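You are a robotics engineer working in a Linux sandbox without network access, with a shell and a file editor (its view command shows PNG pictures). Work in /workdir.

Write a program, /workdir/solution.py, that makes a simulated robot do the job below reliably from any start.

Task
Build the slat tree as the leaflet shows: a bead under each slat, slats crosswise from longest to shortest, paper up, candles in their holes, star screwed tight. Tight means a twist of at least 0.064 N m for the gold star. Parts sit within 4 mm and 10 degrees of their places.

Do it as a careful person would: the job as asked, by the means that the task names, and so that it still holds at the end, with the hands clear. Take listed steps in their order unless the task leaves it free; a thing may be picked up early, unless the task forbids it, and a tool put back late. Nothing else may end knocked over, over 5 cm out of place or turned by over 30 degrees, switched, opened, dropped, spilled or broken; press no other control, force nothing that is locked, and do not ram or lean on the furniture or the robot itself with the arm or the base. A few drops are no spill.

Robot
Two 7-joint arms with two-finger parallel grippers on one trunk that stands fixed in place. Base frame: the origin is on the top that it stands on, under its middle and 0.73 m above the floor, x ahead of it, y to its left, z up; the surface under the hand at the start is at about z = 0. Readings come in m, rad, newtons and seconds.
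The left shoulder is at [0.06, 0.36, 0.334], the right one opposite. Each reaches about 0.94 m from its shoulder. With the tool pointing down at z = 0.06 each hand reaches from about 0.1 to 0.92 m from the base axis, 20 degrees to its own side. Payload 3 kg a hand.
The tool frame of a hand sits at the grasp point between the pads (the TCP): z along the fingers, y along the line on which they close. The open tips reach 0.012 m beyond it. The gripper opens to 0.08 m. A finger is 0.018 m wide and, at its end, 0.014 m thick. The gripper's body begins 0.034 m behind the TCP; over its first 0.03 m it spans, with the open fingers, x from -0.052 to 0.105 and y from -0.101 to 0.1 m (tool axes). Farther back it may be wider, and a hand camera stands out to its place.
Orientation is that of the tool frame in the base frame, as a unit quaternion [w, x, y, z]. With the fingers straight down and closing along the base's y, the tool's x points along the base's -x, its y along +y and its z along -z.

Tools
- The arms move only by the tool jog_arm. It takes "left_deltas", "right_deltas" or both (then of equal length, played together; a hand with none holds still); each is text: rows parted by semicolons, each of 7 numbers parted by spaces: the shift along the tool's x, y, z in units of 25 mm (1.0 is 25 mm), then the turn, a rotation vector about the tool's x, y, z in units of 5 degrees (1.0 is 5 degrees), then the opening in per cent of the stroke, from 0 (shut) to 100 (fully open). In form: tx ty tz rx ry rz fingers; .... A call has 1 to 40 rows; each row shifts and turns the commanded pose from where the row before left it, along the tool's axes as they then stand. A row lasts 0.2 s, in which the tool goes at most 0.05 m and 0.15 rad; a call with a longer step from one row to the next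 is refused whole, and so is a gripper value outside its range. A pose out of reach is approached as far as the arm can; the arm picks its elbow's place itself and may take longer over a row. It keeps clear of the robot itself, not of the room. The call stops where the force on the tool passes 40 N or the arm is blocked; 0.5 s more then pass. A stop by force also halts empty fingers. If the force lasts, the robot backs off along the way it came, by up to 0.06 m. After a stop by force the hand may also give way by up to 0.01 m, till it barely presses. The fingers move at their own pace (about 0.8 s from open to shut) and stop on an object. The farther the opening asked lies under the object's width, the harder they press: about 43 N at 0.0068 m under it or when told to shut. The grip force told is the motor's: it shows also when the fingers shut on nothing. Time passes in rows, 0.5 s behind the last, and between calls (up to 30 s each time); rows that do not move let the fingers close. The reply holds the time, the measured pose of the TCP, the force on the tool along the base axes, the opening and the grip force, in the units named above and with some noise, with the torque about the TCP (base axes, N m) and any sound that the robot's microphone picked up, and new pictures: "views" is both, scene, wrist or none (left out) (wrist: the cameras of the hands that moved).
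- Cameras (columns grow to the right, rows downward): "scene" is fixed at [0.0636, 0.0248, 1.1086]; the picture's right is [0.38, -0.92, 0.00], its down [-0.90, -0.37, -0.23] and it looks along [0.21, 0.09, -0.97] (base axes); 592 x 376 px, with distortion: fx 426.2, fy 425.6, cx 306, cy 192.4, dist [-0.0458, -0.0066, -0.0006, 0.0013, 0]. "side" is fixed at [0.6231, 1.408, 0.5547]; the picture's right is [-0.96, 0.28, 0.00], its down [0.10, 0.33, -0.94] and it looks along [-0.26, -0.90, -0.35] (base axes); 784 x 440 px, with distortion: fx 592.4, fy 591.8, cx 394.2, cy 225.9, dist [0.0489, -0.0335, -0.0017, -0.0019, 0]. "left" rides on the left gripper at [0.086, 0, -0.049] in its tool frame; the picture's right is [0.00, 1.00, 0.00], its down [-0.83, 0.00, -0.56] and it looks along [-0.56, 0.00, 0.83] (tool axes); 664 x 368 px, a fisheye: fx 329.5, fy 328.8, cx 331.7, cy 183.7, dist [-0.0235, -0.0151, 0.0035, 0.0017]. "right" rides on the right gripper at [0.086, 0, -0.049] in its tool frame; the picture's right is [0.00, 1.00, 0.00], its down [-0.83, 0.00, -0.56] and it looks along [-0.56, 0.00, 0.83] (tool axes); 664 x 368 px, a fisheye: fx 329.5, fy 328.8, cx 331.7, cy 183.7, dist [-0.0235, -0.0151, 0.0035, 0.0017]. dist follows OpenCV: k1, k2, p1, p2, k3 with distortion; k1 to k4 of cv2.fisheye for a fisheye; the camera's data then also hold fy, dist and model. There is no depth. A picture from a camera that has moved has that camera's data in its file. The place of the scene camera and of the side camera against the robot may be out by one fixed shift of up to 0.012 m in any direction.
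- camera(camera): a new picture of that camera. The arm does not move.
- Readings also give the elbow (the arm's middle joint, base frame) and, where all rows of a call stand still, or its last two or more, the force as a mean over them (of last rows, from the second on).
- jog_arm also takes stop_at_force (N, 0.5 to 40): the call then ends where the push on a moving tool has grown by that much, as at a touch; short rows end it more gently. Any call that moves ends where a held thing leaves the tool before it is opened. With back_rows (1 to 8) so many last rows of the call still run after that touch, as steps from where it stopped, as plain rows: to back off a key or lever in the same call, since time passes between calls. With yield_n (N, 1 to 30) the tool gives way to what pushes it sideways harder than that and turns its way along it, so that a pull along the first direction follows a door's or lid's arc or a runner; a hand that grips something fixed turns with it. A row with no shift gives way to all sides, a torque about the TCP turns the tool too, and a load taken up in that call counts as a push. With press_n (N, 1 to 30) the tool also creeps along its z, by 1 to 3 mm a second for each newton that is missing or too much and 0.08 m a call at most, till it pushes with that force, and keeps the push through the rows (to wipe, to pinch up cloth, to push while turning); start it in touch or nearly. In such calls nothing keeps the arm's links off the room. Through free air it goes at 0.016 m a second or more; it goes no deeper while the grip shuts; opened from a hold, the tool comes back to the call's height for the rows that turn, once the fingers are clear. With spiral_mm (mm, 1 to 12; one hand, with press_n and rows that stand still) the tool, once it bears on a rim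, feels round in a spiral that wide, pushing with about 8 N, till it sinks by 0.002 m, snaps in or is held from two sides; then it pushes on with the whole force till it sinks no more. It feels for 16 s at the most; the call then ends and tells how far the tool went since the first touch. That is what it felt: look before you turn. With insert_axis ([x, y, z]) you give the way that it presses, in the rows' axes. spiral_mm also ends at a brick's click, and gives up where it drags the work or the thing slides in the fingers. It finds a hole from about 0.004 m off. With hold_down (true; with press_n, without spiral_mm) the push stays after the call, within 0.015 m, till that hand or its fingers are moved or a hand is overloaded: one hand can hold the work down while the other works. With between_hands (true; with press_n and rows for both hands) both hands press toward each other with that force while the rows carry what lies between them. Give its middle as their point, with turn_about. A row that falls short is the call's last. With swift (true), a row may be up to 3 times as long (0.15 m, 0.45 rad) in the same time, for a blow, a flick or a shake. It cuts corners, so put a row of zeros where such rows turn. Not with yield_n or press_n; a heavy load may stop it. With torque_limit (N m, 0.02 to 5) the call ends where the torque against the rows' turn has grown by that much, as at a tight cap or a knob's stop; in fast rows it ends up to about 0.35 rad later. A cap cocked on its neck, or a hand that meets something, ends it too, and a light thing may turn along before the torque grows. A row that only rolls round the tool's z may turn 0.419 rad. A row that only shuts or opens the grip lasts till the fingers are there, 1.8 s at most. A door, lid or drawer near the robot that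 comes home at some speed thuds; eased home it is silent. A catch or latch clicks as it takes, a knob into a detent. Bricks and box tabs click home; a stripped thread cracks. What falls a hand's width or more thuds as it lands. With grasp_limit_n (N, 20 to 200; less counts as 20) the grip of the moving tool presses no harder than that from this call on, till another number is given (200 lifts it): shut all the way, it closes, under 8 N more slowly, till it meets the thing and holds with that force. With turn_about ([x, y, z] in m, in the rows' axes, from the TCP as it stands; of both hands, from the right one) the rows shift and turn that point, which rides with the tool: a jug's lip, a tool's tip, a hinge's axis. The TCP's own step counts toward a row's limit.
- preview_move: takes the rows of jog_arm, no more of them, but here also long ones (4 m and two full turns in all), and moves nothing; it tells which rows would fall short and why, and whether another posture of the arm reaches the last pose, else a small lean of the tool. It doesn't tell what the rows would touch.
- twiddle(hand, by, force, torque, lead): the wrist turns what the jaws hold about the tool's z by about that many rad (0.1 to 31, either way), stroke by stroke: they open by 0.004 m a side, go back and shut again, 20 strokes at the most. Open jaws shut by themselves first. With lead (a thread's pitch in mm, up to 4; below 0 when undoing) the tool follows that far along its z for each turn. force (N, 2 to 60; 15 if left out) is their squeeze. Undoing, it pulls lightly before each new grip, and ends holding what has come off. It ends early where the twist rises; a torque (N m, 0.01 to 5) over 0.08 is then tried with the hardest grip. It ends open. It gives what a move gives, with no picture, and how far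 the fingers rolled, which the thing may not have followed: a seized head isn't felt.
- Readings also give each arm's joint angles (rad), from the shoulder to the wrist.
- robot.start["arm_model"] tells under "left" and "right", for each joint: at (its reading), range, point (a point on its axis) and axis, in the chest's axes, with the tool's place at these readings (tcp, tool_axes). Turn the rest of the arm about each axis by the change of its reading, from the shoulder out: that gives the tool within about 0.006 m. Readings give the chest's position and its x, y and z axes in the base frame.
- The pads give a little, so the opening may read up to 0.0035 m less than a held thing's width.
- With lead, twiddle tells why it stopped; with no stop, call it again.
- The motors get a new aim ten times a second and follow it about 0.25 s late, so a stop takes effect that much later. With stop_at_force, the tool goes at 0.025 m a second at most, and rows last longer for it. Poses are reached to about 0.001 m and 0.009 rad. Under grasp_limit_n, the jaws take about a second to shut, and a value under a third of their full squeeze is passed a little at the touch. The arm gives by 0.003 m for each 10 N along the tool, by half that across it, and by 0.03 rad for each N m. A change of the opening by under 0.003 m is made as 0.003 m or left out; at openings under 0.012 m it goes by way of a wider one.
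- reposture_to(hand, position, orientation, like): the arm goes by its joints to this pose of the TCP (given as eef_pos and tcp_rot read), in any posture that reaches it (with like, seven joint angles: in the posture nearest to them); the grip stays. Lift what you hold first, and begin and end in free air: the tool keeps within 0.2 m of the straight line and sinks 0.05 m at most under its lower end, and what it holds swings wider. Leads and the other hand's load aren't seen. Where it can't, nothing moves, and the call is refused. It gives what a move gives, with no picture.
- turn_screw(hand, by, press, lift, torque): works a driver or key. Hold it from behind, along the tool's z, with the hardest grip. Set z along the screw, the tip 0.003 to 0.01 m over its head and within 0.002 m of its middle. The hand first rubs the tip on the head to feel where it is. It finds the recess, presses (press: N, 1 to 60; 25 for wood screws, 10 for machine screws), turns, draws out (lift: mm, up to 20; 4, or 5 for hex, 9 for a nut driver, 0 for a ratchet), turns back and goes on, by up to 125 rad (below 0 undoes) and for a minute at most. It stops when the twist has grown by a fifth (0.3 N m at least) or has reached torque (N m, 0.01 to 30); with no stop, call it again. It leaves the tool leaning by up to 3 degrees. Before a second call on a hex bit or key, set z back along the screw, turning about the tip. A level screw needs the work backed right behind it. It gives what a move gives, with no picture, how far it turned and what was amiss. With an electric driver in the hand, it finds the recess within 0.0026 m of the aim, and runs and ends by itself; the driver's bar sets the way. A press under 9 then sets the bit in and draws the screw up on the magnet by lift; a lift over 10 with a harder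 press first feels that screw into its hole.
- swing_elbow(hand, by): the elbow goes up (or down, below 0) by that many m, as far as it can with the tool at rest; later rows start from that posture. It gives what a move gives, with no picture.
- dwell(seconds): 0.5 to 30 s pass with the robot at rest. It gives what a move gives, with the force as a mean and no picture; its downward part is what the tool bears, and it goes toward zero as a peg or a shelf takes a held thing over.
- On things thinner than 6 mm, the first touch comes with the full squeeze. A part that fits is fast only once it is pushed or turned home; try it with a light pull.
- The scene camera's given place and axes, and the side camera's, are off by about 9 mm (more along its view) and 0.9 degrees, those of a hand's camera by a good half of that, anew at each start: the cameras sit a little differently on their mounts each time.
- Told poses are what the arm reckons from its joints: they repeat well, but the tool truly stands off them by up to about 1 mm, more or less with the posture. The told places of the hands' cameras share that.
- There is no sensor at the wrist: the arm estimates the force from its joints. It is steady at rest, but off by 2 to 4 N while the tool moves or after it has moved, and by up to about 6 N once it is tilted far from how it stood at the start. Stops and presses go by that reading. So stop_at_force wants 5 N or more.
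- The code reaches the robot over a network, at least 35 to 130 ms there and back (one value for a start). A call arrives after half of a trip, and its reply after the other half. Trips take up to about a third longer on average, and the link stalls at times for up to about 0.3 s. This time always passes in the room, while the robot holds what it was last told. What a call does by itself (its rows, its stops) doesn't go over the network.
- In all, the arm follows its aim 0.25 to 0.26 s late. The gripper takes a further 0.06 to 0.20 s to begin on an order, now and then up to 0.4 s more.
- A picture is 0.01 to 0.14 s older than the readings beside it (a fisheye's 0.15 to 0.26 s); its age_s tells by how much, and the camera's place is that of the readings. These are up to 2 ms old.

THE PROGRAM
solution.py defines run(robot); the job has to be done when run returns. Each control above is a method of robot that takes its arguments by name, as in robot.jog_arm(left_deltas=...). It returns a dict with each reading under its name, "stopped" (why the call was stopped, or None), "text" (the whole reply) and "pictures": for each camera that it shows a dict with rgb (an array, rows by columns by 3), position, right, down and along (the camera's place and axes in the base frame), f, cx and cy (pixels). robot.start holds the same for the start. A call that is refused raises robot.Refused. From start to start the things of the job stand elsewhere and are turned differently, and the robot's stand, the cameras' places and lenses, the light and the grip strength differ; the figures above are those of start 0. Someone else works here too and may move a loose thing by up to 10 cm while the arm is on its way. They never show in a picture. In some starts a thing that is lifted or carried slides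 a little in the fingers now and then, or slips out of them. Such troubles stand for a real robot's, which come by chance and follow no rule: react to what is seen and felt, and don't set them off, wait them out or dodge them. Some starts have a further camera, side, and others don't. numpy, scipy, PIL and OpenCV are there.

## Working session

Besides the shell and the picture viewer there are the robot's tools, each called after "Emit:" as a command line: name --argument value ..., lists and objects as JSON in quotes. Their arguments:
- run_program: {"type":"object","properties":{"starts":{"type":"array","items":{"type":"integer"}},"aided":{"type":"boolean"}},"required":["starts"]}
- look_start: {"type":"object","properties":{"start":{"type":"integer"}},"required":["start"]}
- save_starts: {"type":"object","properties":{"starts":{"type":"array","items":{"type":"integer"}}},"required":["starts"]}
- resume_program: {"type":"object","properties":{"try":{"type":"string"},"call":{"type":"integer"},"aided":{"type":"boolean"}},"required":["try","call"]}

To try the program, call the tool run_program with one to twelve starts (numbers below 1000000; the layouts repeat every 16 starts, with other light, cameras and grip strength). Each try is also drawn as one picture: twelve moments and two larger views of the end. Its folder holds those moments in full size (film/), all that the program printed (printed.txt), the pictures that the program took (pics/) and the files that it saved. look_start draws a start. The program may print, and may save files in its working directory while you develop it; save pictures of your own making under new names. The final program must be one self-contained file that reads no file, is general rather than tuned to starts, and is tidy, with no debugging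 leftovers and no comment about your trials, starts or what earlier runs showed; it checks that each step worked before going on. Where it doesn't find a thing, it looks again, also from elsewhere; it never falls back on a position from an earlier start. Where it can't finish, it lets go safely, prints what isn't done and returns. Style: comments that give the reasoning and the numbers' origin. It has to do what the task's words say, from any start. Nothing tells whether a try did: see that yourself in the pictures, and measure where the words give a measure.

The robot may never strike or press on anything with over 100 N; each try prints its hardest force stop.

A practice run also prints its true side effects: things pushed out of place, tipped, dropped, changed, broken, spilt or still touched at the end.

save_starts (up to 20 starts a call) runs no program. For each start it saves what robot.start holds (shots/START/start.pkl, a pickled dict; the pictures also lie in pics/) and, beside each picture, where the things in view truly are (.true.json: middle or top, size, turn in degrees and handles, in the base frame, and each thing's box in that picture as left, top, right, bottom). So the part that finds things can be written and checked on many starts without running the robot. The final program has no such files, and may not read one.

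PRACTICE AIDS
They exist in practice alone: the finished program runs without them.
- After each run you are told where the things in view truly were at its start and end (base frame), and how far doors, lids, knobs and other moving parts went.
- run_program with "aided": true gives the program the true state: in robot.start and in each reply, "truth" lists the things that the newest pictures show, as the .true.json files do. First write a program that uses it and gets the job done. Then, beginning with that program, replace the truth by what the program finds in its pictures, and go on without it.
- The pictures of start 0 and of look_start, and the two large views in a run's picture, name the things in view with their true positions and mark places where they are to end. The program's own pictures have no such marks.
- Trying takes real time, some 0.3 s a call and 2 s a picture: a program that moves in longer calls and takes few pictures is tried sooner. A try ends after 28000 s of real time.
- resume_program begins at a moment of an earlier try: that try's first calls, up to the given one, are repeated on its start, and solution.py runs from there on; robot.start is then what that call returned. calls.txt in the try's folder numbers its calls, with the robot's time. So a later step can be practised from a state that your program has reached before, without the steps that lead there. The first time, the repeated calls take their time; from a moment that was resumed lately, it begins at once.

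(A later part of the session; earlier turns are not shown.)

```bash
cd /workdir && cat src/50_motion.py
```

```text
# ---------------------------------------------------------------------------------------------
# Moving a hand clear of everything known
# ---------------------------------------------------------------------------------------------

class Trouble(Exception):
    """A step didn't work. The job looks at things anew and tries it again."""


# The scene camera's pole stands between the arms, with a bracket that reaches forward.
POLE = drum(0.05, (0, 0.06)) + block((-0.03, 0.03), (-0.03, 0.03), (0, 1.1)) + block((0, 0.065), (-0.035, 0.035), (0.05, 0.2))
CAMERA = shift(0.086, 0, -0.049) @ turn("y", -34)  # in the tool frame; it looks along its z
SPARE = 0.013  # the fingers open this much wider than what they take or let go
Reach = collections.namedtuple("Reach", "cost index tool high posture")


class Hand:
    def __init__(self, name, scene):
        self.name, self.scene = name, scene
        self.arm = Arm(name, scene.robot.start)
        self.opening = 0.08
        self.load, self.grip, self.width = None, None, 0.0  # the thing held, its pose in the tool frame, its width
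        self.camera = Camera(np.eye(4), np.array([1.08, 1, 0.84]))
        self.side = np.sign(self.arm.shoulder[1])
        self.failures = np.zeros((0, 7))  # postures from which a step went wrong
        self.bumps = np.zeros((0, 3))  # where the TCP was heading when the arm met something unknown
        # Where it waits while the other hand works: high up, and on the open side also swung out.
        rest = shift(-0.24, 0.74, 0.42) @ downward(128) if name == "left" else shift(0.4, -0.33, 0.54) @ downward()
        self.rest = self.arm.postures(rest[None])[0][0, 0]

    @property
    def other(self):
        return next(hand for hand in self.scene.hands if hand is not self)

    @property
    def q(self):
        return np.array(self.scene.readings[f"{self.name}_joint angles"])

    @property
    def gap(self):
        return self.scene.readings[f"{self.name}_finger_gap"]

    @property
    def pose(self):
        rotation = Rotation.from_quat(np.roll(self.scene.readings[f"{self.name}_tcp_rot"], -1))
        return pose(self.scene.readings[f"{self.name}_eef_pos"], rotation.as_matrix())

    @property
    def roll(self):
        """Degrees that the wrist stands from the middle of its range, counted the way that tightens a screw."""
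        sense = np.sign(self.arm.axes[6] @ self.arm.tool[:3, 2])
        return sense * np.degrees(self.q[6] - (self.arm.low[6] + self.arm.high[6]) / 2)

    def front(self):
        """The fingers as they stand, with what they hold."""
        return fingers(self.gap) + (moved(self.grip, self.load.solid) if self.load else [])

    def shape(self):
        return moved(self.pose, PALM + self.front())

    def view(self, picture):
        blockers = POLE + moved(self.pose, fingers(self.gap)) + moved(self.other.pose, PALM + fingers(self.other.gap))
        for hand in self.scene.hands:
            links = zip(hand.arm.balls(hand.q[None])[0], hand.arm.radii, hand.arm.link)
            blockers += hand.arm.stand + [(pose(centre), np.full(3, 0.9 * radius)) for centre, radius, link in links
                                          if hand is not self or link < 4]
        return View(picture, self.camera, blockers)

    def look(self):
        """A picture may be 0.26 s old, so the hand rests first."""
        self.scene.call("dwell", seconds=0.5)
        return self.view(self.scene.robot.camera(camera=self.name)["pictures"][self.name])

    def look_at(self, target, distance, yaw, lean, avoid=()):
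        """A picture of the target from about that side, or None if the arm can't get there."""
        changes = list(itertools.product((0, 20, -20, 40, -40), (0, 10, -10)))
        cameras = [downward(yaw + a, lean + b) @ CAMERA for a, b in changes]
        tools = np.array([pose(target - distance * T[:3, 2], T[:3, :3]) @ inv(CAMERA) for T in cameras])
        solid = self.scene.obstacles() + self.other.shape() + list(avoid)
        costs = [abs(a) / 20 + abs(b) / 10 for a, b in changes]
        reach = next(self.reaches(tools, costs, self.front(), np.zeros(3), solid, self.other.q), None)
        if not reach or not self.travel(reach.posture):
            return None
        view = self.look()
        view.blockers += moved(self.pose, self.front())
        return view

    # ----- clearances -----

    def hand_gaps(self, tools, front, solid):
        """The palm keeps 3 mm more than the fingers, as small turns move its ends farther.

        The robot itself stops the hand some 15 mm from a column.
        """
        return np.min([solid_gaps(tools, PALM, solid + self.scene.ground()) - 0.003, solid_gaps(tools, front, solid),
                       solid_gaps(tools, PALM + front, self.scene.stands(), far=0.055) - 0.013], axis=0)

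    def arm_gaps(self, q, front, solid, partner):
        """Room of the links, and of the hand from both arms. Links keep 10 mm more, for the elbow's play."""
        arm, other = self.arm, self.other.arm
        balls, tools, outer = arm.balls(q), arm.tools(q), arm.link >= 4
        solid = solid + self.scene.ground() + other.stand + moved(other.tools(partner[None])[0], PALM)
        gaps = [ball_gaps(balls[:, arm.link > 0], arm.radii[arm.link > 0], solid) - 0.01,
                ball_gaps(balls[:, outer], arm.radii[outer], arm.stand) - 0.01]
        others = np.broadcast_to(other.balls(partner[None]), balls.shape)
        for own, centres, radii in ((outer, balls[:, arm.link < 2], arm.radii[arm.link < 2]), (arm.link > 0, others, other.radii)):
            between = norm(balls[:, own, None] - centres[:, None], axis=-1) - arm.radii[own, None] - radii
            local = np.einsum("nbi,nij->nbj", centres - tools[:, None, :3, 3], tools[:, :3, :3])
            gaps += [between.min(axis=(1, 2)) - 0.01, ball_gaps(local, radii, PALM + front) - 0.01]
        return np.min(gaps, axis=0)

    def reaches(self, tools, costs, front, rise, solid, partner=None):
        """Ways to stand at one of `tools` and move straight by `rise` from there, roughly best first."""
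        partner = self.other.rest if partner is None else partner
        costs, shares, swings = np.array(costs), (0, 0.15, 0.35, 0.65, 1), (0.0, 0.7, -0.7, 1.4, -1.4)
        lines = np.repeat(tools[None], len(shares), axis=0)
        lines[..., :3, 3] += np.reshape(shares, (-1, 1, 1)) * rise
        left = np.nonzero(solid_gaps(tools, front, self.scene.ground(), far=0.002) > 0.0005)[0]
        left, found = left[np.argsort(costs[left], kind="stable")], []
        for first in range(0, len(left), 48):
            batch = left[first:first + 48]
            while found and found[0].cost < costs[batch[0]] + 6:  # an easy way costs about 3 more than its tool pose
                yield found.pop(0)
            room = self.hand_gaps(lines[:, batch].reshape(-1, 4, 4), front, solid).reshape(len(shares), -1).min(0)
            batch, room = batch[room > 0.001], room[room > 0.001]
            if not len(batch):
                continue
            q, good = self.arm.postures(tools[batch], swings)
            q, index, room = q[good], np.repeat(batch, len(swings))[good.ravel()], np.repeat(room, len(swings))[good.ravel()]
            if not len(q):
                continue
            cost = costs[index] + 0.012 / (room + 0.002) + self.arm.strain(q)[0]
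            room = self.arm_gaps(q, front, solid, partner)
            for line in lines[2::2]:
                q, good = self.arm.solve(q, line[index], rounds=8)
                room = np.minimum(room, np.where(good, self.arm_gaps(q, front, solid, partner), -1))
            cost += 0.03 / (np.abs(room) + 0.01) + self.arm.strain(q)[0] + 0.15 * np.abs(q - self.q).max(axis=1)
            failures = (np.abs(q[:, None] - self.failures).max(axis=-1) < 0.3).sum(axis=1)
            found += [Reach(cost[i] + 4 * failures[i], index[i], tools[index[i]], lines[-1, index[i]], q[i])
                      for i in np.nonzero((room > 0) & (failures < 3))[0]]
            found.sort(key=lambda reach: reach.cost)
        yield from found

    def failed(self, posture, text):
        """The trouble to raise. Other postures are then preferred, so that the next try goes differently."""
        self.failures = np.r_[self.failures, [posture]]
        return Trouble(text)

    # ----- long moves, by the joints -----

    def path_gaps(self, q):
        front, solid, tools = self.front(), self.scene.obstacles(), self.arm.tools(q)
        solid = solid + self.other.shape()
        return np.min([self.hand_gaps(tools, front, solid), self.arm_gaps(q, front, solid, self.other.q),
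                       solid_gaps(tools, front, self.scene.ground()),
                       norm(tools[:, None, :3, 3] - self.bumps, axis=-1).min(axis=1, initial=1) - 0.08], axis=0)

    def route(self, goal, margin, detours, banned):
        """The quickest chain of joint-space lines that keeps the margin, by way of raised postures and random detours."""
        ends = np.array([self.q, goal])
        tools = self.arm.tools(ends)
        seeds, vias, random = [], [], np.random.default_rng(detours)
        for q, tool in zip(ends, tools):
            outward = unit((tool[:3, 3] - self.arm.shoulder) * [1, 1, 0])
            for height, out in itertools.product((0.0, 0.2, 0.31, 0.38), (0, 0.1, -0.1)):
                seeds.append(q)
                vias.append(pose(out * outward + UP * max(height - tool[2, 3], 0.02)) @ tool)
        for share in random.uniform(-0.5, 1.5, detours).clip(0, 1):
            seeds.append(ends[0] + share * (ends[1] - ends[0]))
            away = random.normal(size=3) * random.choice((0.03, 0.08, 0.15))
            vias.append(shift(*away[:2], abs(away[2])) @ self.arm.tools(seeds[-1][None])[0])
        eases = 0.15 * (np.arange(len(vias)) % 2)[:, None]
        vias, good = self.arm.solve(np.array(seeds), np.array(vias), rounds=15, ease=eases)
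        between = np.linspace(*ends, 7)
        # High up, near and far, on bearings between the ends', with their rolls or one between.
        middle = np.array([(q[0] + q[2], raised, 0, bent, 0, wrist, roll) for q in between for roll in (q[6], *ends[:, 6])
                           for raised, bent, wrist in ((-0.24, 2.11, 1.27), (-0.69, 2.53, 1.3))])
        nodes = np.concatenate([ends, vias[good], np.clip(middle, self.arm.low + 0.1, self.arm.high - 0.1)])
        room = self.path_gaps(nodes)

        def needed(points):  # less near the two ends, which may well lie close to things
            away = norm(points[:, None] - tools[:, :3, 3], axis=-1)
            return np.minimum(margin, (room[:2] - 0.004 + 3 * margin * away).min(axis=1))

        def free(a, b):
            q = np.linspace(a, b, 4 + int(np.abs(b - a).max() / 0.04))
            points = self.arm.tools(q)[:, :3, 3]
            straight = np.linspace(points[0], points[-1], len(q))
            return (norm(points - straight, axis=1).max() < 0.16 and points[:, 2].min() > straight[:, 2].min() - 0.03
                    and (self.path_gaps(q) >= needed(points)).all())

        nodes = nodes[room >= needed(self.arm.tools(nodes)[:, :3, 3])]
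        times = 0.8 + 1.4 * np.abs(nodes[:, None] - nodes).max(axis=-1)  # seconds that reposture_to takes
        for refused in banned:
            times[0, np.abs(nodes - refused).max(axis=1) < 0.05] = np.inf
        checked = set()
        while True:
            before = csgraph.dijkstra(times, indices=1, return_predecessors=True, directed=False)[1]
            if before[0] < 0:
                return None
            chain = [0]
            while chain[-1] != 1:
                chain.append(before[chain[-1]])
            for a, b in zip(chain, chain[1:]):
                if (a, b) not in checked and not free(nodes[a], nodes[b]):
                    times[a, b] = times[b, a] = np.inf
                    break
                checked.add((a, b))
            else:
                return nodes[chain[1:]]

    def travel(self, goal):
        """Goes to a posture, and tells whether there was a free way."""
        banned = []
        for _ in range(6):
            if np.abs(goal - self.q).max() < 0.003:
                return True
            routes = (self.route(goal, *effort, banned) for effort in ((0.035, 0), (0.02, 0), (0.015, 40), (0.008, 100), (0.006, 400)))
            chain = next((chain for chain in routes if chain is not None), None)
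            if chain is None:
                break
            try:
                for q in chain:
                    tool = self.arm.tools(q[None])[0]
                    stopped = self.scene.call("reposture_to", hand=self.name, position=tool[:3, 3].tolist(), like=q.tolist(),
                                              orientation=np.roll(Rotation.from_matrix(tool[:3, :3]).as_quat(), 1).tolist())
                    self.follow()
                    if stopped:
                        at = self.pose[:3, 3]
                        self.bumps = np.r_[self.bumps, [at + 0.03 * unit(tool[:3, 3] - at)]]
                        raise Trouble(f"the {self.name} arm was stopped on its way: {stopped}")
                return True
            except self.scene.robot.Refused:
                banned.append(q)
        self.failures = np.r_[self.failures, [goal]]
        return False

    def go(self, goal):
        if not self.travel(goal):
            raise Trouble(f"no free way for the {self.name} arm")

    def park(self):
        """If the other hand bars the way, that one goes first."""
        if np.abs(self.q - self.rest).max() > 0.15 and not self.travel(self.rest):
            self.other.go(self.other.rest)
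            self.go(self.rest)

    # ----- short moves, in straight lines -----

    def rows(self, goals, step, degrees):
        rows, at = [], self.pose
        for goal in goals:
            start, count = at, int(max(np.divide(apart(at, goal), (step, degrees)))) + 1
            for share in np.arange(1, count + 1) / count:
                local = inv(at) @ blend(start, goal, share)
                rows.append([*local[:3, 3] / 0.025, *np.degrees(rotvec(local)) / 5])
                at = at @ local
        return "; ".join(" ".join(f"{value:.5f}" for value in [*row, self.opening / 0.0008]) for row in rows or [[0] * 6])

    def move(self, *goals, step=0.015, degrees=8, **options):
        """Straight through the goals, so far in each row. With options that end it at a touch, tells if they did."""
        stopped = self.scene.call("jog_arm", **{f"{self.name}_deltas": self.rows(goals, step, degrees)}, views="none", **options)
        self.follow()
        if goals and not options and (stopped or apart(self.pose, goals[-1])[0] > 0.005):
            raise self.failed(self.q, f"the {self.name} hand fell short: {stopped or 'out of reach'}")
        return stopped

    def spin(self, by, axis, rate=8, **options):
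        """Rolls by so many degrees, `rate` in a row, about the upright line through the point `axis`."""
        pivot, tool = pose(axis), self.pose
        turns = np.linspace(0, by, int(abs(by) / rate) + 2)[1:]
        return self.move(*(pivot @ turn("z", -a) @ inv(pivot) @ tool for a in turns), degrees=rate + 0.1, **options)

    def set_fingers(self, opening):
        if opening != self.opening:
            self.opening = opening
            self.move()

    def follow(self):
        """What the hand holds goes with it, unless it has left the fingers."""
        if self.load:
            self.load.pose = self.pose @ self.grip
            if self.gap < 0.004 or "left the tool" in (self.scene.readings["stopped"] or ""):
                lost, self.load.pose, self.load = self.load, None, None
                raise Trouble(f"the {lost.name} slipped out of the fingers")

    def take(self, thing, grasp):
        """Shuts the fingers, and tells by their gap whether they have it; the pads give by up to 3.5 mm."""
        self.set_fingers(0.0)
        if not grasp.width - 0.004 < self.gap < grasp.width + 0.002:
            self.set_fingers(grasp.width + SPARE)
            return False
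        off = inv(self.pose) @ thing.pose @ grasp.tool
        centred = twist(np.r_[off[:3, 3], rotvec(off)] * [1, 0, 1, 0, 1, 0])  # the pads square it between them
        self.load, self.grip, self.width = thing, centred @ inv(grasp.tool), grasp.width
        return True

    def lift(self, high):
        """Toward `high`, as far as what the hand holds stays clear of the arm's column."""
        line = np.array([blend(self.pose, high, share) for share in np.linspace(0.2, 1, 9)])
        clear = np.minimum.accumulate(solid_gaps(line, self.front(), self.arm.stand) > 0.008)
        self.move(line[max(clear.sum() - 1, 0)])

    def release(self, spare=SPARE):
        self.load = None
        self.set_fingers(self.width + spare)

    def let_go(self, rise):
        if self.load:
            self.release()
        self.move(shift(z=rise) @ self.pose)
```

```bash
cd /workdir && cat src/60_scene.py
```

```text
# ---------------------------------------------------------------------------------------------
# Where things are
# ---------------------------------------------------------------------------------------------

MOUNTS = leeway(6, 6, 0.5, 0.5)  # the data sheet's play of a hand camera on its mount
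SEATED = leeway(1, 0.7, 1, 3)  # a part's play on the rod


def pinched(tool):
    """The play of a thing between the pads."""
    return leeway((4, 0.5), 3, (3, 10), 2, tool)


class Scene:
    """The robot's latest readings and what is known of the things. A thing without a pose is missing."""

    def __init__(self, robot):
        self.robot, self.readings = robot, robot.start
        self.hands = [Hand(name, self) for name in ("left", "right")]
        self.leaflet, self.foot, self.rack, self.star = Leaflet(), Foot(), Rack(), Star()
        self.beads, self.candles = [Bead() for _ in range(6)], [Candle() for _ in range(6)]
        self.slats = [Slat(length) for length in SLAT_LENGTHS]
        self.everything = [self.foot, self.rack, *self.slats, *self.beads, self.star, *self.candles]
        self.stack = []  # the beads and slats on the rod, from the bottom up
        self.lit = {}  # the candle in each hole, by (slat, the hole's x)
        self.calibrated = False

    def call(self, method, **arguments):
        self.readings = getattr(self.robot, method)(**arguments)
        return self.readings["stopped"]

    def holder(self, thing):
        return next((hand for hand in self.hands if hand.load is thing), None)

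    def known(self):
        return [thing for thing in (self.leaflet, *self.everything) if thing.pose is not None]

    def missing(self):
        return [thing for thing in self.everything if thing.pose is None]

    def star_is_on(self):
        return self.star.pose is not None and self.on_rod(self.star, Foot.stud - 0.001)

    def on_rod(self, thing, below):
        local = inv(self.foot.pose) @ thing.pose
        return bool(norm(local[:2, 3]) < 0.004 and local[2, 3] < below)

    def tree(self):
        parts = [self.foot, *self.stack, *self.lit.values(), *[self.star] * self.star_is_on()]
        return [part for part in parts if not self.holder(part)]

    def spare(self, things):
        """Those that are found and not yet on the tree; first what a hand holds, then the nearest to the tree."""
        things = [thing for thing in things if thing.pose is not None and thing not in self.tree()]
        return sorted(things, key=lambda thing: (not self.holder(thing), norm(thing.place - self.foot.place)))

    def seat(self, level):
        """The place of the stack's part number `level`. The longest slat lies left to right, as the leaflet shows."""
        height = Foot.top + 0.0268 * (level // 2) + (0.0209 if level % 2 else 0.0074)
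        return self.foot.pose @ shift(z=height) @ turn("z", 90 + 90 * (level // 2))

    def holes(self):
        return [(slat, x) for slat in self.slats for x in slat.sockets]

    def ground(self):
        return moved(self.leaflet.pose, Leaflet.ground)

    def stands(self):
        return [box for hand in self.hands for box in hand.arm.stand]

    def built(self, count=6, candles=False):
        """The solid that so many slats will make on the rod."""
        seats = [(slat, self.seat(2 * i + 1)) for i, slat in enumerate(self.slats[:count])]
        return sum([moved(seat, slat.solid) for slat, seat in seats]
                   + [moved(seat @ shift(x), Candle.solid) for slat, seat in seats for x in slat.sockets if candles], [])

    def coming(self, thing):
        """What will be on the tree by the time a loose thing's turn comes, with 6 mm to spare."""
        count = 6
        if thing in self.slats:
            count = self.slats.index(thing)
        elif thing in self.beads:
            count = (len(self.stack) + 1) // 2 + self.spare(self.beads).index(thing)
        return grown(self.built(count, candles=thing is self.star), 0.006)

    def obstacles(self, skip=()):
        things = [thing for thing in self.known() if thing not in skip and not self.holder(thing)]
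        return POLE + moved(self.leaflet.pose, Leaflet.room) + [box for thing in things for box in thing.body()]

    # ----- things in pictures -----

    def confirm(self, thing, views, spread, reach=10):
        """Fits a thing near where it should be. If it doesn't show there, its pose stays as it was."""
        before = thing.pose
        fit([([thing], spread)], views, self.known(), reach)
        found = match([thing], views, self.known())
        if found.share < thing.sure - 0.1 or found.seen < 0.1:
            thing.pose = before
        return thing.pose is not before

    def arrange(self):
        """Sets the tree's parts where its build puts them. Only a slat's turn within its play, and the star, are free."""
        before = self.foot.pose
        self.foot.pose = shift(*before[:2, 3], BOARD) @ turn("z", heading(before))
        if self.star in self.tree():
            self.star.pose = self.foot.pose @ inv(before) @ self.star.pose
        for level, part in enumerate(self.stack):
            part.pose = pose(self.seat(level)[:3, 3]) @ turn("z", heading(part.pose))
        for (slat, x), candle in self.lit.items():
            candle.pose = slat.pose @ shift(x)

    def fit_tree(self, views, groups=(), mounts=(), tilt=0.3):
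        """Fits the tree as these pictures show it, arm errors and all; each slat with its candles has a little play."""
        self.arrange()
        parts = self.tree()
        before = [part.pose for part in parts]
        slats = [([slat, *(candle for hole, candle in self.lit.items() if hole[0] is slat)], leeway(0.25, 0.2, tilt, 2))
                 for slat in self.stack[1::2]]
        fit([(parts, leeway(4, 0.7, 0.1, 1)), *slats, *groups], views, self.known(), reach=10, mounts=mounts)
        if match(parts, views, self.known()).share < 0.6:
            for part, T in zip(parts, before):
                part.pose = T
            raise Trouble("the tree isn't where it was")

    def choose(self, thing, seeds, views, spread, least=None):
        """Takes the seed from which the thing fits best without lying in something else, if it fits well."""
        best, winner = least or thing.sure, None
        for thing.pose in seeds:
            fit([([thing], spread)], views, self.known())
            found = match([thing], views, self.known())
            if found.share > best and found.seen > min(0.5, 0.15 * len(views)) and not self.overlaps(thing):
                best, winner = found.share, thing.pose
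                if best > thing.sure + 0.1:
                    break
        thing.pose = winner
        return winner is not None

    def overlaps(self, thing):
        """By more than the solids' coarseness. The rod goes through things, and candles stand in their holes."""
        skip = [thing, self.foot, self.rack, *self.slats * isinstance(thing, Candle), *self.candles * (thing is self.rack)]
        if thing in (self.leaflet, self.foot):
            return False
        return solid_gaps(thing.pose[None], thing.solid, self.obstacles(skip) + self.ground())[0] < -0.006

    def settle(self, thing, views):
        """What lies nearly flat on board or table is taken to lie flat, which makes its place surer."""
        for ground, rest in itertools.product((BOARD, 0), thing.rests):
            normal = thing.pose[:3, :3] @ rest[2, :3]
            if angle(normal, UP) < thing.flat and abs(thing.place[2] - ground - rest[2, 3]) < 0.002:
                thing.pose = pose((*thing.place[:2], ground + rest[2, 3]), pointing(UP, normal)[:3, :3].T @ thing.pose[:3, :3])
                fit([([thing], STANDING)], views, self.known(), reach=3)
                return STANDING
        return LEANING

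    def search(self, thing, views):
        """Poses on board and table where something of the thing's colour and footprint shows."""
        solid = self.obstacles([thing])
        for rest in thing.rests:
            height = BOARD + carry(rest, thing.outlines[0].points)[:, 2].mean()
            for T in Plan(views, self.leaflet, thing.colour, height, solid).search(thing, rest, 6):
                yield shift(z=BOARD) @ T

    def find_again(self, thing, views):
        """A loose thing, near where it lay or else anywhere in these pictures."""
        if not self.choose(thing, itertools.chain([thing.pose], self.search(thing, views)), views, leeway(20, 2, 6, 30)):
            raise Trouble(f"the {thing.name} isn't where it was")
        self.settle(thing, views)

    def find_held(self, hand, views):
        """How a thing sits in the fingers now: it may have slid along the pads, or swung between them."""
        thing, tool = hand.load, hand.pose
        slips = [np.eye(4), *(turn("y", swing) for swing in (12, -12, 25, -25)),
                 *(shift(x / 1000, 0, z / 1000) for x in (0, 8, -8, 16, -16) for z in (0, 6))]
        if not self.choose(thing, (tool @ slip @ hand.grip for slip in slips), views, pinched(tool), thing.sure - 0.08):
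            thing.pose = tool @ hand.grip
            return False
        hand.grip = inv(tool) @ thing.pose
        return True

    def find_foot(self, views):
        """If someone has moved the tree, its parts have gone along. The rod's square repeats every 90 degrees."""
        if self.foot.pose is None:
            before, parts = np.eye(4), []
        else:
            before, parts = self.foot.pose, self.tree()[1:]
            with contextlib.suppress(Trouble):
                return self.fit_tree(views)
        local = [inv(before) @ part.pose for part in parts]
        for thing in (self.foot, *parts):
            thing.pose = None
        best, winner = 0.5, before if parts else None
        for seed, yaw in itertools.product(list(self.search(self.foot, views))[:3], range(-80, 100, 20) if parts else (0, 30, -30)):
            self.foot.pose = seed @ turn("z", heading(before) + yaw)
            for part, T in zip(parts, local):
                part.pose = self.foot.pose @ T
            fit([([self.foot, *parts], STANDING)], views, self.known())
            share = match([self.foot, *parts], views, self.known()).share
            if share > best + 0.01:
                best, winner = share, self.foot.pose
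        self.foot.pose = winner
        for part, T in zip(parts, local):
            part.pose = winner @ T
        if best == 0.5:
            raise Trouble("the tree's foot isn't to be seen")

    def other_places(self, thing):
        """Where a missing thing may be apart from the ground: on the rod, or in a hole."""
        if isinstance(thing, Candle):
            racked = [] if self.rack.pose is None else [self.rack.pose @ shift(x, 0, 0.0005) for x in Rack.sockets]
            return racked + [slat.pose @ shift(x) for slat, x in self.holes() if slat in self.stack]
        if thing is self.star and len(self.stack) == 12:
            return [self.foot.pose @ shift(z=z) @ turn("z", yaw) for z in (0.2, 0.205) for yaw in range(0, 180, 20)]
        if thing in self.next_parts():
            seat = self.seat(len(self.stack))
            return [shift(z=z) @ seat for z in np.arange(0, BOARD + Foot.stud + 0.01 - seat[2, 3], 0.012)]
        return []

    def next_parts(self):
        level = len(self.stack)
        return [] if level == 12 else [self.slats[level // 2]] if level % 2 else self.beads

    def review(self, views):
        """Checks each thing that isn't held or locked on the rod, and searches for those that are missing."""
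        self.find_foot(views)
        free = [thing for thing in self.everything[1:] if thing not in self.stack and not self.holder(thing)]
        spreads = {thing: STANDING if thing is self.rack else UPRIGHT if thing in self.candles else LEANING for thing in free}
        for thing in free:
            if thing.pose is not None:
                self.choose(thing, [thing.pose], views, spreads[thing])
        for thing in free:
            if thing.pose is None and not self.choose(thing, self.other_places(thing), views, UPRIGHT):
                self.choose(thing, self.search(thing, views), views, STANDING if thing is self.rack else LEANING)
        groups = [([thing], self.settle(thing, views)) for thing in self.spare(free) if thing not in (self.rack, *self.candles)]
        if not self.calibrated:
            self.calibrated = True
            groups.append(([self.foot], STANDING))
            fit(groups, views, self.known(), reach=4, mounts=[(hand.camera, MOUNTS) for hand in self.hands])
            self.review(views + [view for hand in self.hands for view in self.calibrate_closely(hand, groups)])
        self.take_stock()

    def take_stock(self):
        """Counts as placed what is within the task's 4 mm and 10 degrees of its place."""
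        seat = self.seat(len(self.stack))
        for part in self.spare(self.next_parts()):
            turned = 0 if isinstance(part, Bead) else abs(wrap(heading(part.pose) - heading(seat), 180))
            if norm(part.place - seat[:3, 3]) < 0.004 and max(angle(part.pose[:3, 2], UP), turned) < 10 and not self.holder(part):
                self.stack.append(part)
                break
        candles = [candle for candle in self.candles if candle.pose is not None and not self.holder(candle)]
        self.lit = {(slat, x): candle for (slat, x), candle in itertools.product(self.holes(), candles) if slat in self.stack
                    and norm(candle.place - carry(slat.pose, (x, 0, 0))) < 0.003 and angle(candle.pose[:3, 2], UP) < 10}

    # ----- looking around -----

    def find_leaflet(self):
        """From high up, above the tallest thing. The leaflet tells where board and walls are."""
        for hand in self.hands:
            hand.move(shift(0.42, hand.pose[1, 3], 0.42) @ downward(), step=0.04)
        shifts = np.array(list(itertools.product(np.arange(-0.12, 0.14, 0.008), np.arange(-0.3, 0.3, 0.008), [0])))
        views, seeds = [], []
        for x, y in ((0.33, 0.3), (0.4, 0.16), (0.3, 0.42)):
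            for hand in self.hands:
                hand.move(shift(x, hand.side * y, 0.42) @ downward(), step=0.04)
                views.append(hand.look())
            for view in views[-2:]:
                self.leaflet.pose = shift(0.5, view.pose[1, 3], BOARD)
                sweep(self.leaflet, view, shifts)
                fit([([self.leaflet], STANDING)], [view])
                seeds.append((match([self.leaflet], [view]), self.leaflet.pose))
            found, self.leaflet.pose = max(seeds, key=lambda seed: seed[0].share * seed[0].seen)
            if found.share > 0.4 and found.seen > 0.5:
                return views
        self.leaflet.pose = None
        raise Trouble("the leaflet isn't to be seen")

    def calibrate(self, views):
        """A first fit of the cameras' mounts, on the leaflet; and their colour casts, by the board's middle colour."""
        fit([([self.leaflet], STANDING)], views, reach=24, mounts=[(hand.camera, MOUNTS) for hand in self.hands])
        board = carry(self.leaflet.pose, list(itertools.product(np.arange(-0.33, 0, 0.02), np.arange(-0.42, 0.42, 0.02), [0])))
        for hand in self.hands:
            seen = [(view, view.project(board)) for view in views if view.camera is hand.camera]
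            colours = np.concatenate([view.read(pixels)[view.shows(pixels)] for view, pixels in seen])
            hand.camera.tint[:] *= np.median(colours / colours[:, 1:2], axis=0)

    def calibrate_closely(self, hand, groups):
        """Over the rod only the wrist rolls: the arm's own errors stay the same, and near and far things both show."""
        tools = np.array([pose(self.foot.place + 0.245 * UP) @ downward(yaw) for yaw in range(0, 360, 90)])
        over = next(hand.reaches(tools, np.zeros(4), hand.front(), np.zeros(3), self.obstacles()), None)
        middle, views = (hand.arm.low[6] + hand.arm.high[6]) / 2, []
        hand.other.park()
        for roll in (-2.1, 0, 2.1) if over else ():
            if hand.travel(np.r_[over.posture[:6], middle + roll]):
                views.append(hand.look())
        if len(views) == 3:
            fit(groups, views, self.known(), reach=5, mounts=[(hand.camera, leeway(1.5, 1.5, 0.3, 0.3))])
        return views

    def survey(self):
        """Each hand looks at its half of the board from four sides; then, for what is missing, from elsewhere."""
        views = self.find_leaflet() if self.leaflet.pose is None else []
        rounds = ([(-0.2, 0.2, 0.42, *side) for side in ((0, 30), (80, 10), (160, 20), (-80, 25))],
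                  [(-0.4, 0.1, 0.4, 0, 40), (-0.4, 0.45, 0.4, 0, 30), (0, 0.42, 0.38, 40, 20), (-0.17, 0.08, 0.36, 90, -10)])
        for looks in rounds:
            for hand in self.hands:
                hand.other.park()
                for x, y, distance, yaw, lean in looks:
                    views.append(hand.look_at(carry(self.leaflet.pose, (x, hand.side * y, 0)), distance, hand.side * yaw, lean))
            views = [view for view in views if view]
            if not self.calibrated:
                self.calibrate(views)
            self.review(views)
            if not self.missing():
                return
```

```bash
cd /workdir && cat src/70_fetch.py
```

```text
# ---------------------------------------------------------------------------------------------
# Getting a thing into the hand that can put it in its place
# ---------------------------------------------------------------------------------------------

Errand = collections.namedtuple("Errand", "seat rise")  # where a thing is let go, and from how far above it comes
Way = collections.namedtuple("Way", "cost hand grasp pick")


class Fetcher:
    def __init__(self, scene):
        self.scene = scene

    def picks(self, hand, thing, grasps, solid):
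        """Ways to take a thing where it lies: from above, or else along the fingers or from only just above.

        If it leans, the hand may stay up to 16 degrees nearer to level than it does; the pads then square it.
        """
        for width, group in itertools.groupby(grasps, key=lambda grasp: grasp.width):
            options, tried = [], set()
            for grasp in group:
                tool = thing.pose @ grasp.tool
                slope = np.degrees(np.arcsin(np.clip(tool[2, 1], -1, 1)))
                options.append((grasp, tool, grasp.cost))
                for cant in np.clip(slope, -16, 16) * np.array([0.5, 1]) if 6 < abs(slope) < 25 else ():
                    options.append((grasp, tool @ shift(z=0.007) @ turn("x", cant) @ shift(z=-0.007), grasp.cost + abs(cant) / 4))
            group, tools, costs = (list(column) for column in zip(*options))
            tools, costs = np.array(tools), np.array(costs)
            closing = tools[:, :3, 1]
            upward = unit(UP - closing * closing[:, 2:])
            rises = np.r_[0.06 * upward, -0.06 * tools[:, :3, 2], 0.025 * upward]
            for pick in hand.reaches(np.r_[tools, tools, tools], np.r_[costs, costs + 4, costs + 8], fingers(width + SPARE), rises, solid):
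                if pick.index not in tried:
                    tried.add(pick.index)
                    yield Way(pick.cost, hand, group[pick.index % len(group)], pick)

    def put(self, hand, thing, grasp, errand):
        tools = errand.seat @ thing.twins @ grasp.tool
        return next(hand.reaches(tools, np.zeros(len(tools)), fingers(grasp.width + SPARE), errand.rise * UP,
                                 self.scene.obstacles([thing])), None)

    def best_way(self, thing, errand=None, solid=None):
        """The best way to take the thing. One that doesn't serve for the errand means a second grip, and costs more."""
        solid = self.scene.obstacles([thing]) if solid is None else solid
        grasps, ways = list(thing.grasps()), []
        for hand in self.scene.hands if errand else ():
            tried = []
            for way in self.picks(hand, thing, [grasp for grasp in grasps if thing.serves(grasp.tool)], solid):
                if not any(np.allclose(twin, way.grasp.tool) for twin in tried):
                    tried += list(thing.twins @ way.grasp.tool)
                    put = self.put(hand, thing, way.grasp, errand)
                    if put:
                        ways.append(way._replace(cost=way.cost + put.cost))
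                    if put or len(tried) > 20 * len(thing.twins):
                        break
        for hand in self.scene.hands if all(way.cost > 12 for way in ways) else ():
            ways += [way._replace(cost=way.cost + 10) for way in itertools.islice(self.picks(hand, thing, grasps, solid), 1)]
        return min(ways, key=lambda way: way.cost, default=None)

    def close_in(self, hand, thing, grasp, pick, tool):
        """Down to `tool` the way the pick was planned, and shut. A stop within 3 mm of it is the board under the tips."""
        high = pose(pick.high[:3, 3] - pick.tool[:3, 3]) @ tool
        hand.move(high)
        hand.move(tool, stop_at_force=10)
        if apart(hand.pose, tool)[0] > 0.003 or not hand.take(thing, grasp):
            hand.move(high)
            raise hand.failed(pick.posture, f"the fingers missed the {thing.name}")
        return high

    def seize(self, thing, errand=None):
        """Grips a thing; tells the hand, and the pose it came from. Plans anew if the close look shows the thing elsewhere."""
        for _ in range(6):
            way = self.best_way(thing, errand)
            if way is None:
                self.unblock(thing)
                continue
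            hand, planned = way.hand, thing.pose
            hand.other.park()
            hand.set_fingers(way.grasp.width + SPARE)
            if not hand.travel(way.pick.posture):
                continue
            self.scene.find_again(thing, [hand.look()])
            thing.pose = min(thing.pose @ thing.twins, key=lambda twin: apart(twin, planned)[1])
            distance, degrees = apart(planned, thing.pose)
            if distance < 0.004 and degrees < 8:
                return hand, self.close_in(hand, thing, way.grasp, way.pick, thing.pose @ inv(planned) @ way.pick.tool)
        raise Trouble(f"the {thing.name} can't be taken")

    def pick_up(self, thing, errand=None):
        hand, high = self.seize(thing, errand)
        hand.lift(high)
        return hand

    def unblock(self, thing):
        """Lays aside a neighbour that keeps the fingers from the thing; failing that, slides the thing out."""
        scene = self.scene
        neighbours = scene.spare([*scene.beads, *scene.slats, scene.star])
        for other in sorted(neighbours, key=lambda other: solid_gaps(thing.pose[None], thing.solid, other.body(), far=0.1)[0])[:4]:
            if other is not thing and self.best_way(thing, solid=scene.obstacles([thing, other])) and self.best_way(other):
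                return self.lay_aside(self.pick_up(other))
        self.drag(thing)

    def slides(self, thing):
        """Level shifts, the shortest first, that bring the thing clear of its neighbours to where it can be taken."""
        scene, start = self.scene, thing.pose
        solid = scene.obstacles([thing])
        for length, yaw in itertools.product((0.04, 0.07, 0.1, 0.14, 0.19), range(0, 360, 20)):
            slide = carry(turn("z", yaw), (length, 0, 0))
            line = np.array([pose(share * slide) @ start for share in np.linspace(0, 1, 9)])
            gaps = [solid_gaps(line, thing.solid, others, far=0.004) for others in (solid + scene.stands(), scene.ground())]
            if all(gap.min() > gap[0] - 0.001 for gap in gaps):
                thing.pose = line[-1]
                way = self.best_way(thing, solid=grown(solid, 0.005))
                thing.pose = start
                if way:
                    yield slide

    def drag(self, thing):
        """Shut fingers need less room than open ones, and the pads hold better on the thing than it does on the board."""
        scene, solid = self.scene, self.scene.obstacles([thing])
        touches = list(itertools.product(thing.backs, range(0, 360, 15), (0, 15, -15, -25, 30, 45)))
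        tools = np.array([pinch(carry(thing.pose, point) + depth * UP, yaw, lean, 0, -0.009 * np.sign(lean))
                          for (point, depth), yaw, lean in touches]).reshape(-1, 4, 4)
        costs = np.array([abs(lean) / 15 + 40 * norm(point[:2]) for (point, _), _, lean in touches])
        presses = [(hand, press) for hand in scene.hands
                   for press in itertools.islice(hand.reaches(tools, costs, fingers(0), 0.05 * UP, solid), 120)]
        presses = {(hand, press.index): press for hand, press in sorted(presses, key=lambda way: -way[1].cost)}  # the best of each
        for slide in self.slides(thing) if presses else ():
            for (hand, _), press in sorted(presses.items(), key=lambda item: item[1].cost):
                if all(next(hand.reaches(tool[None], [0], fingers(0), slide, solid), None) for tool in (press.tool, press.high)):
                    return self.slide(hand, thing, press, slide)
        raise Trouble(f"the {thing.name} is out of both hands' reach")

    def slide(self, hand, thing, press, slide):
        planned = thing.place
        hand.other.park()
        hand.set_fingers(0.0)
        hand.go(press.posture)
        self.scene.find_again(thing, [hand.look()])
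        if norm(thing.place - planned) < 0.005:
            hand.move(shift(z=-0.004) @ press.tool, stop_at_force=6)
            pressed = shift(z=-0.002) @ hand.pose  # about 7 N, by the arm's give
            hand.move(pressed, pose(slide) @ pressed, step=0.008)
            thing.pose = pose(slide) @ thing.pose
            hand.move(shift(z=0.052) @ hand.pose)
            self.scene.find_again(thing, [hand.look()])

    def spot(self, hand, rests):
        """A way to lay what the hand holds on a free patch of the board, where the tree will leave room for a hand.

        If the hand can't lean enough to lay it flat, it is set on an edge, from which it tips flat.
        """
        scene, thing, grasp = self.scene, hand.load, inv(hand.grip)
        points = np.concatenate([outline.points for outline in thing.outlines])
        solid, tools, costs = scene.obstacles() + scene.coming(thing), [], []
        places = np.array(list(itertools.product(np.arange(-0.31, 0.1, 0.03), np.arange(-0.39, 0.4, 0.03), [0])))
        for rest, yaw in itertools.product(rests, range(0, 360, 45)):
            lying = turn("z", yaw) @ min(rest @ thing.twins, key=lambda T: (T @ grasp)[2, 2])
            ends = places[:, None] + carry(lying, points)
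            inside = (ends[..., 0].min(axis=1) > -0.335) & (np.abs(ends[..., 1]).max(axis=1) < 0.43)
            spots = np.array([scene.leaflet.pose @ pose(place) for place in places[inside]])
            room = solid_gaps(spots @ lying, thing.solid, solid + scene.stands(), far=0.06)
            for tip in (0, 15, -15, 30, -30):
                tool = lying @ grasp @ turn("y", tip)
                rise = 0.001 - carry(tool @ hand.grip, points)[:, 2].min()
                drop = rise + (tool @ hand.grip - lying)[2, 3]
                if drop < 0.012 and (tip == 0 or tool[2, 2] < (lying @ grasp)[2, 2]):
                    tools.append(spots[room > 0.015] @ shift(z=rise) @ tool)
                    costs.append(0.25 / room[room > 0.015] + 3 * np.abs(tools[-1][:, 1, 3]) + 600 * drop)
        return next(hand.reaches(np.concatenate(tools), np.concatenate(costs), fingers(hand.width + SPARE), 0.05 * UP, solid), None)

    def lay_aside(self, hand, spot=None):
        spot = spot or self.spot(hand, hand.load.rests)
        if spot is None:
            raise Trouble(f"there is no room to lay the {hand.load.name} down")
        hand.other.park()
        hand.go(spot.posture)
        hand.move(spot.tool, stop_at_force=6)
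        hand.release()
        hand.move(spot.high)

    def meeting(self, giver):
        """Postures in which the giver offers the thing, high over the board, and the other hand can take it."""
        scene, thing, taker = self.scene, giver.load, giver.other
        offers = list(itertools.product((0.36, 0.43, 0.3), (0, 0.1, -0.1), (0, 25, -25), (45, 30, 60, 90)))
        tools = np.array([shift(x, y, 0.38) @ downward(90 * taker.side + yaw, -lean) for x, y, yaw, lean in offers])
        costs = [abs(lean - 45) / 30 + 3 * abs(y) for _, y, _, lean in offers]
        grasps = [grasp for grasp in thing.grasps() if thing.serves(grasp.tool)]
        best, tried = None, set()
        for offer in giver.reaches(tools, costs, giver.front(), np.zeros(3), scene.obstacles()):
            if offer.index in tried or best and offer.cost > best[0] - 2:
                continue
            tried.add(offer.index)
            takes = offer.tool @ giver.grip @ np.array([grasp.tool for grasp in grasps])
            solid = scene.obstacles() + moved(offer.tool, PALM + fingers(giver.width + SPARE))
            take = next(taker.reaches(takes, [grasp.cost for grasp in grasps], fingers(grasps[0].width + SPARE),
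                                      -0.07 * takes[:, :3, 2], solid, offer.posture), None)
            if take and (best is None or offer.cost + take.cost < best[0]):
                best = (offer.cost + take.cost, offer, take, grasps[take.index])
        return best

    def hand_over(self, giver, offer, take, grasp):
        scene, thing, taker = self.scene, giver.load, giver.other
        taker.park()
        giver.go(offer.posture)
        taker.set_fingers(grasp.width + SPARE)
        taker.go(take.posture)
        if not scene.find_held(giver, [giver.look(), taker.look()]):
            self.lay_aside(giver)
            raise Trouble(f"the {thing.name} has shifted in the fingers")
        scene.confirm(thing, [taker.look()], leeway(1.5, 1.5, 0.5, 0.5), reach=5)  # the two arms differ by 1 to 2 mm
        self.close_in(taker, thing, grasp, take, thing.pose @ grasp.tool)
        giver.release()
        giver.move(giver.pose @ shift(z=-0.08))
        giver.park()
        return taker

    def fetch(self, things, errand):
        """Brings one of the things over the errand's seat; returns the hand that holds it."""
        scene = self.scene
        spare = scene.spare(things)
        if not spare:
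            raise Trouble(f"no {things[0].name} is to be seen")
        thing = spare[0]
        for hand in scene.hands:
            if hand.load and hand.load is not thing:
                self.lay_aside(hand)
        for _ in range(3):
            hand = scene.holder(thing) or self.pick_up(thing, errand)
            grasp = Grasp(0, inv(hand.grip), hand.width)
            put = thing.serves(grasp.tool) and self.put(hand, thing, grasp, errand)
            if put:
                hand.other.park()
                hand.go(put.posture)
                return hand
            spot = self.spot(hand, [rest for rest in thing.rests if rest[2, 2] > 0.9])
            meeting = not spot and self.meeting(hand)
            if meeting:
                self.hand_over(hand, *meeting[1:])
            else:
                self.lay_aside(hand, spot)
        raise Trouble(f"the {thing.name} can't be brought to its place")
```

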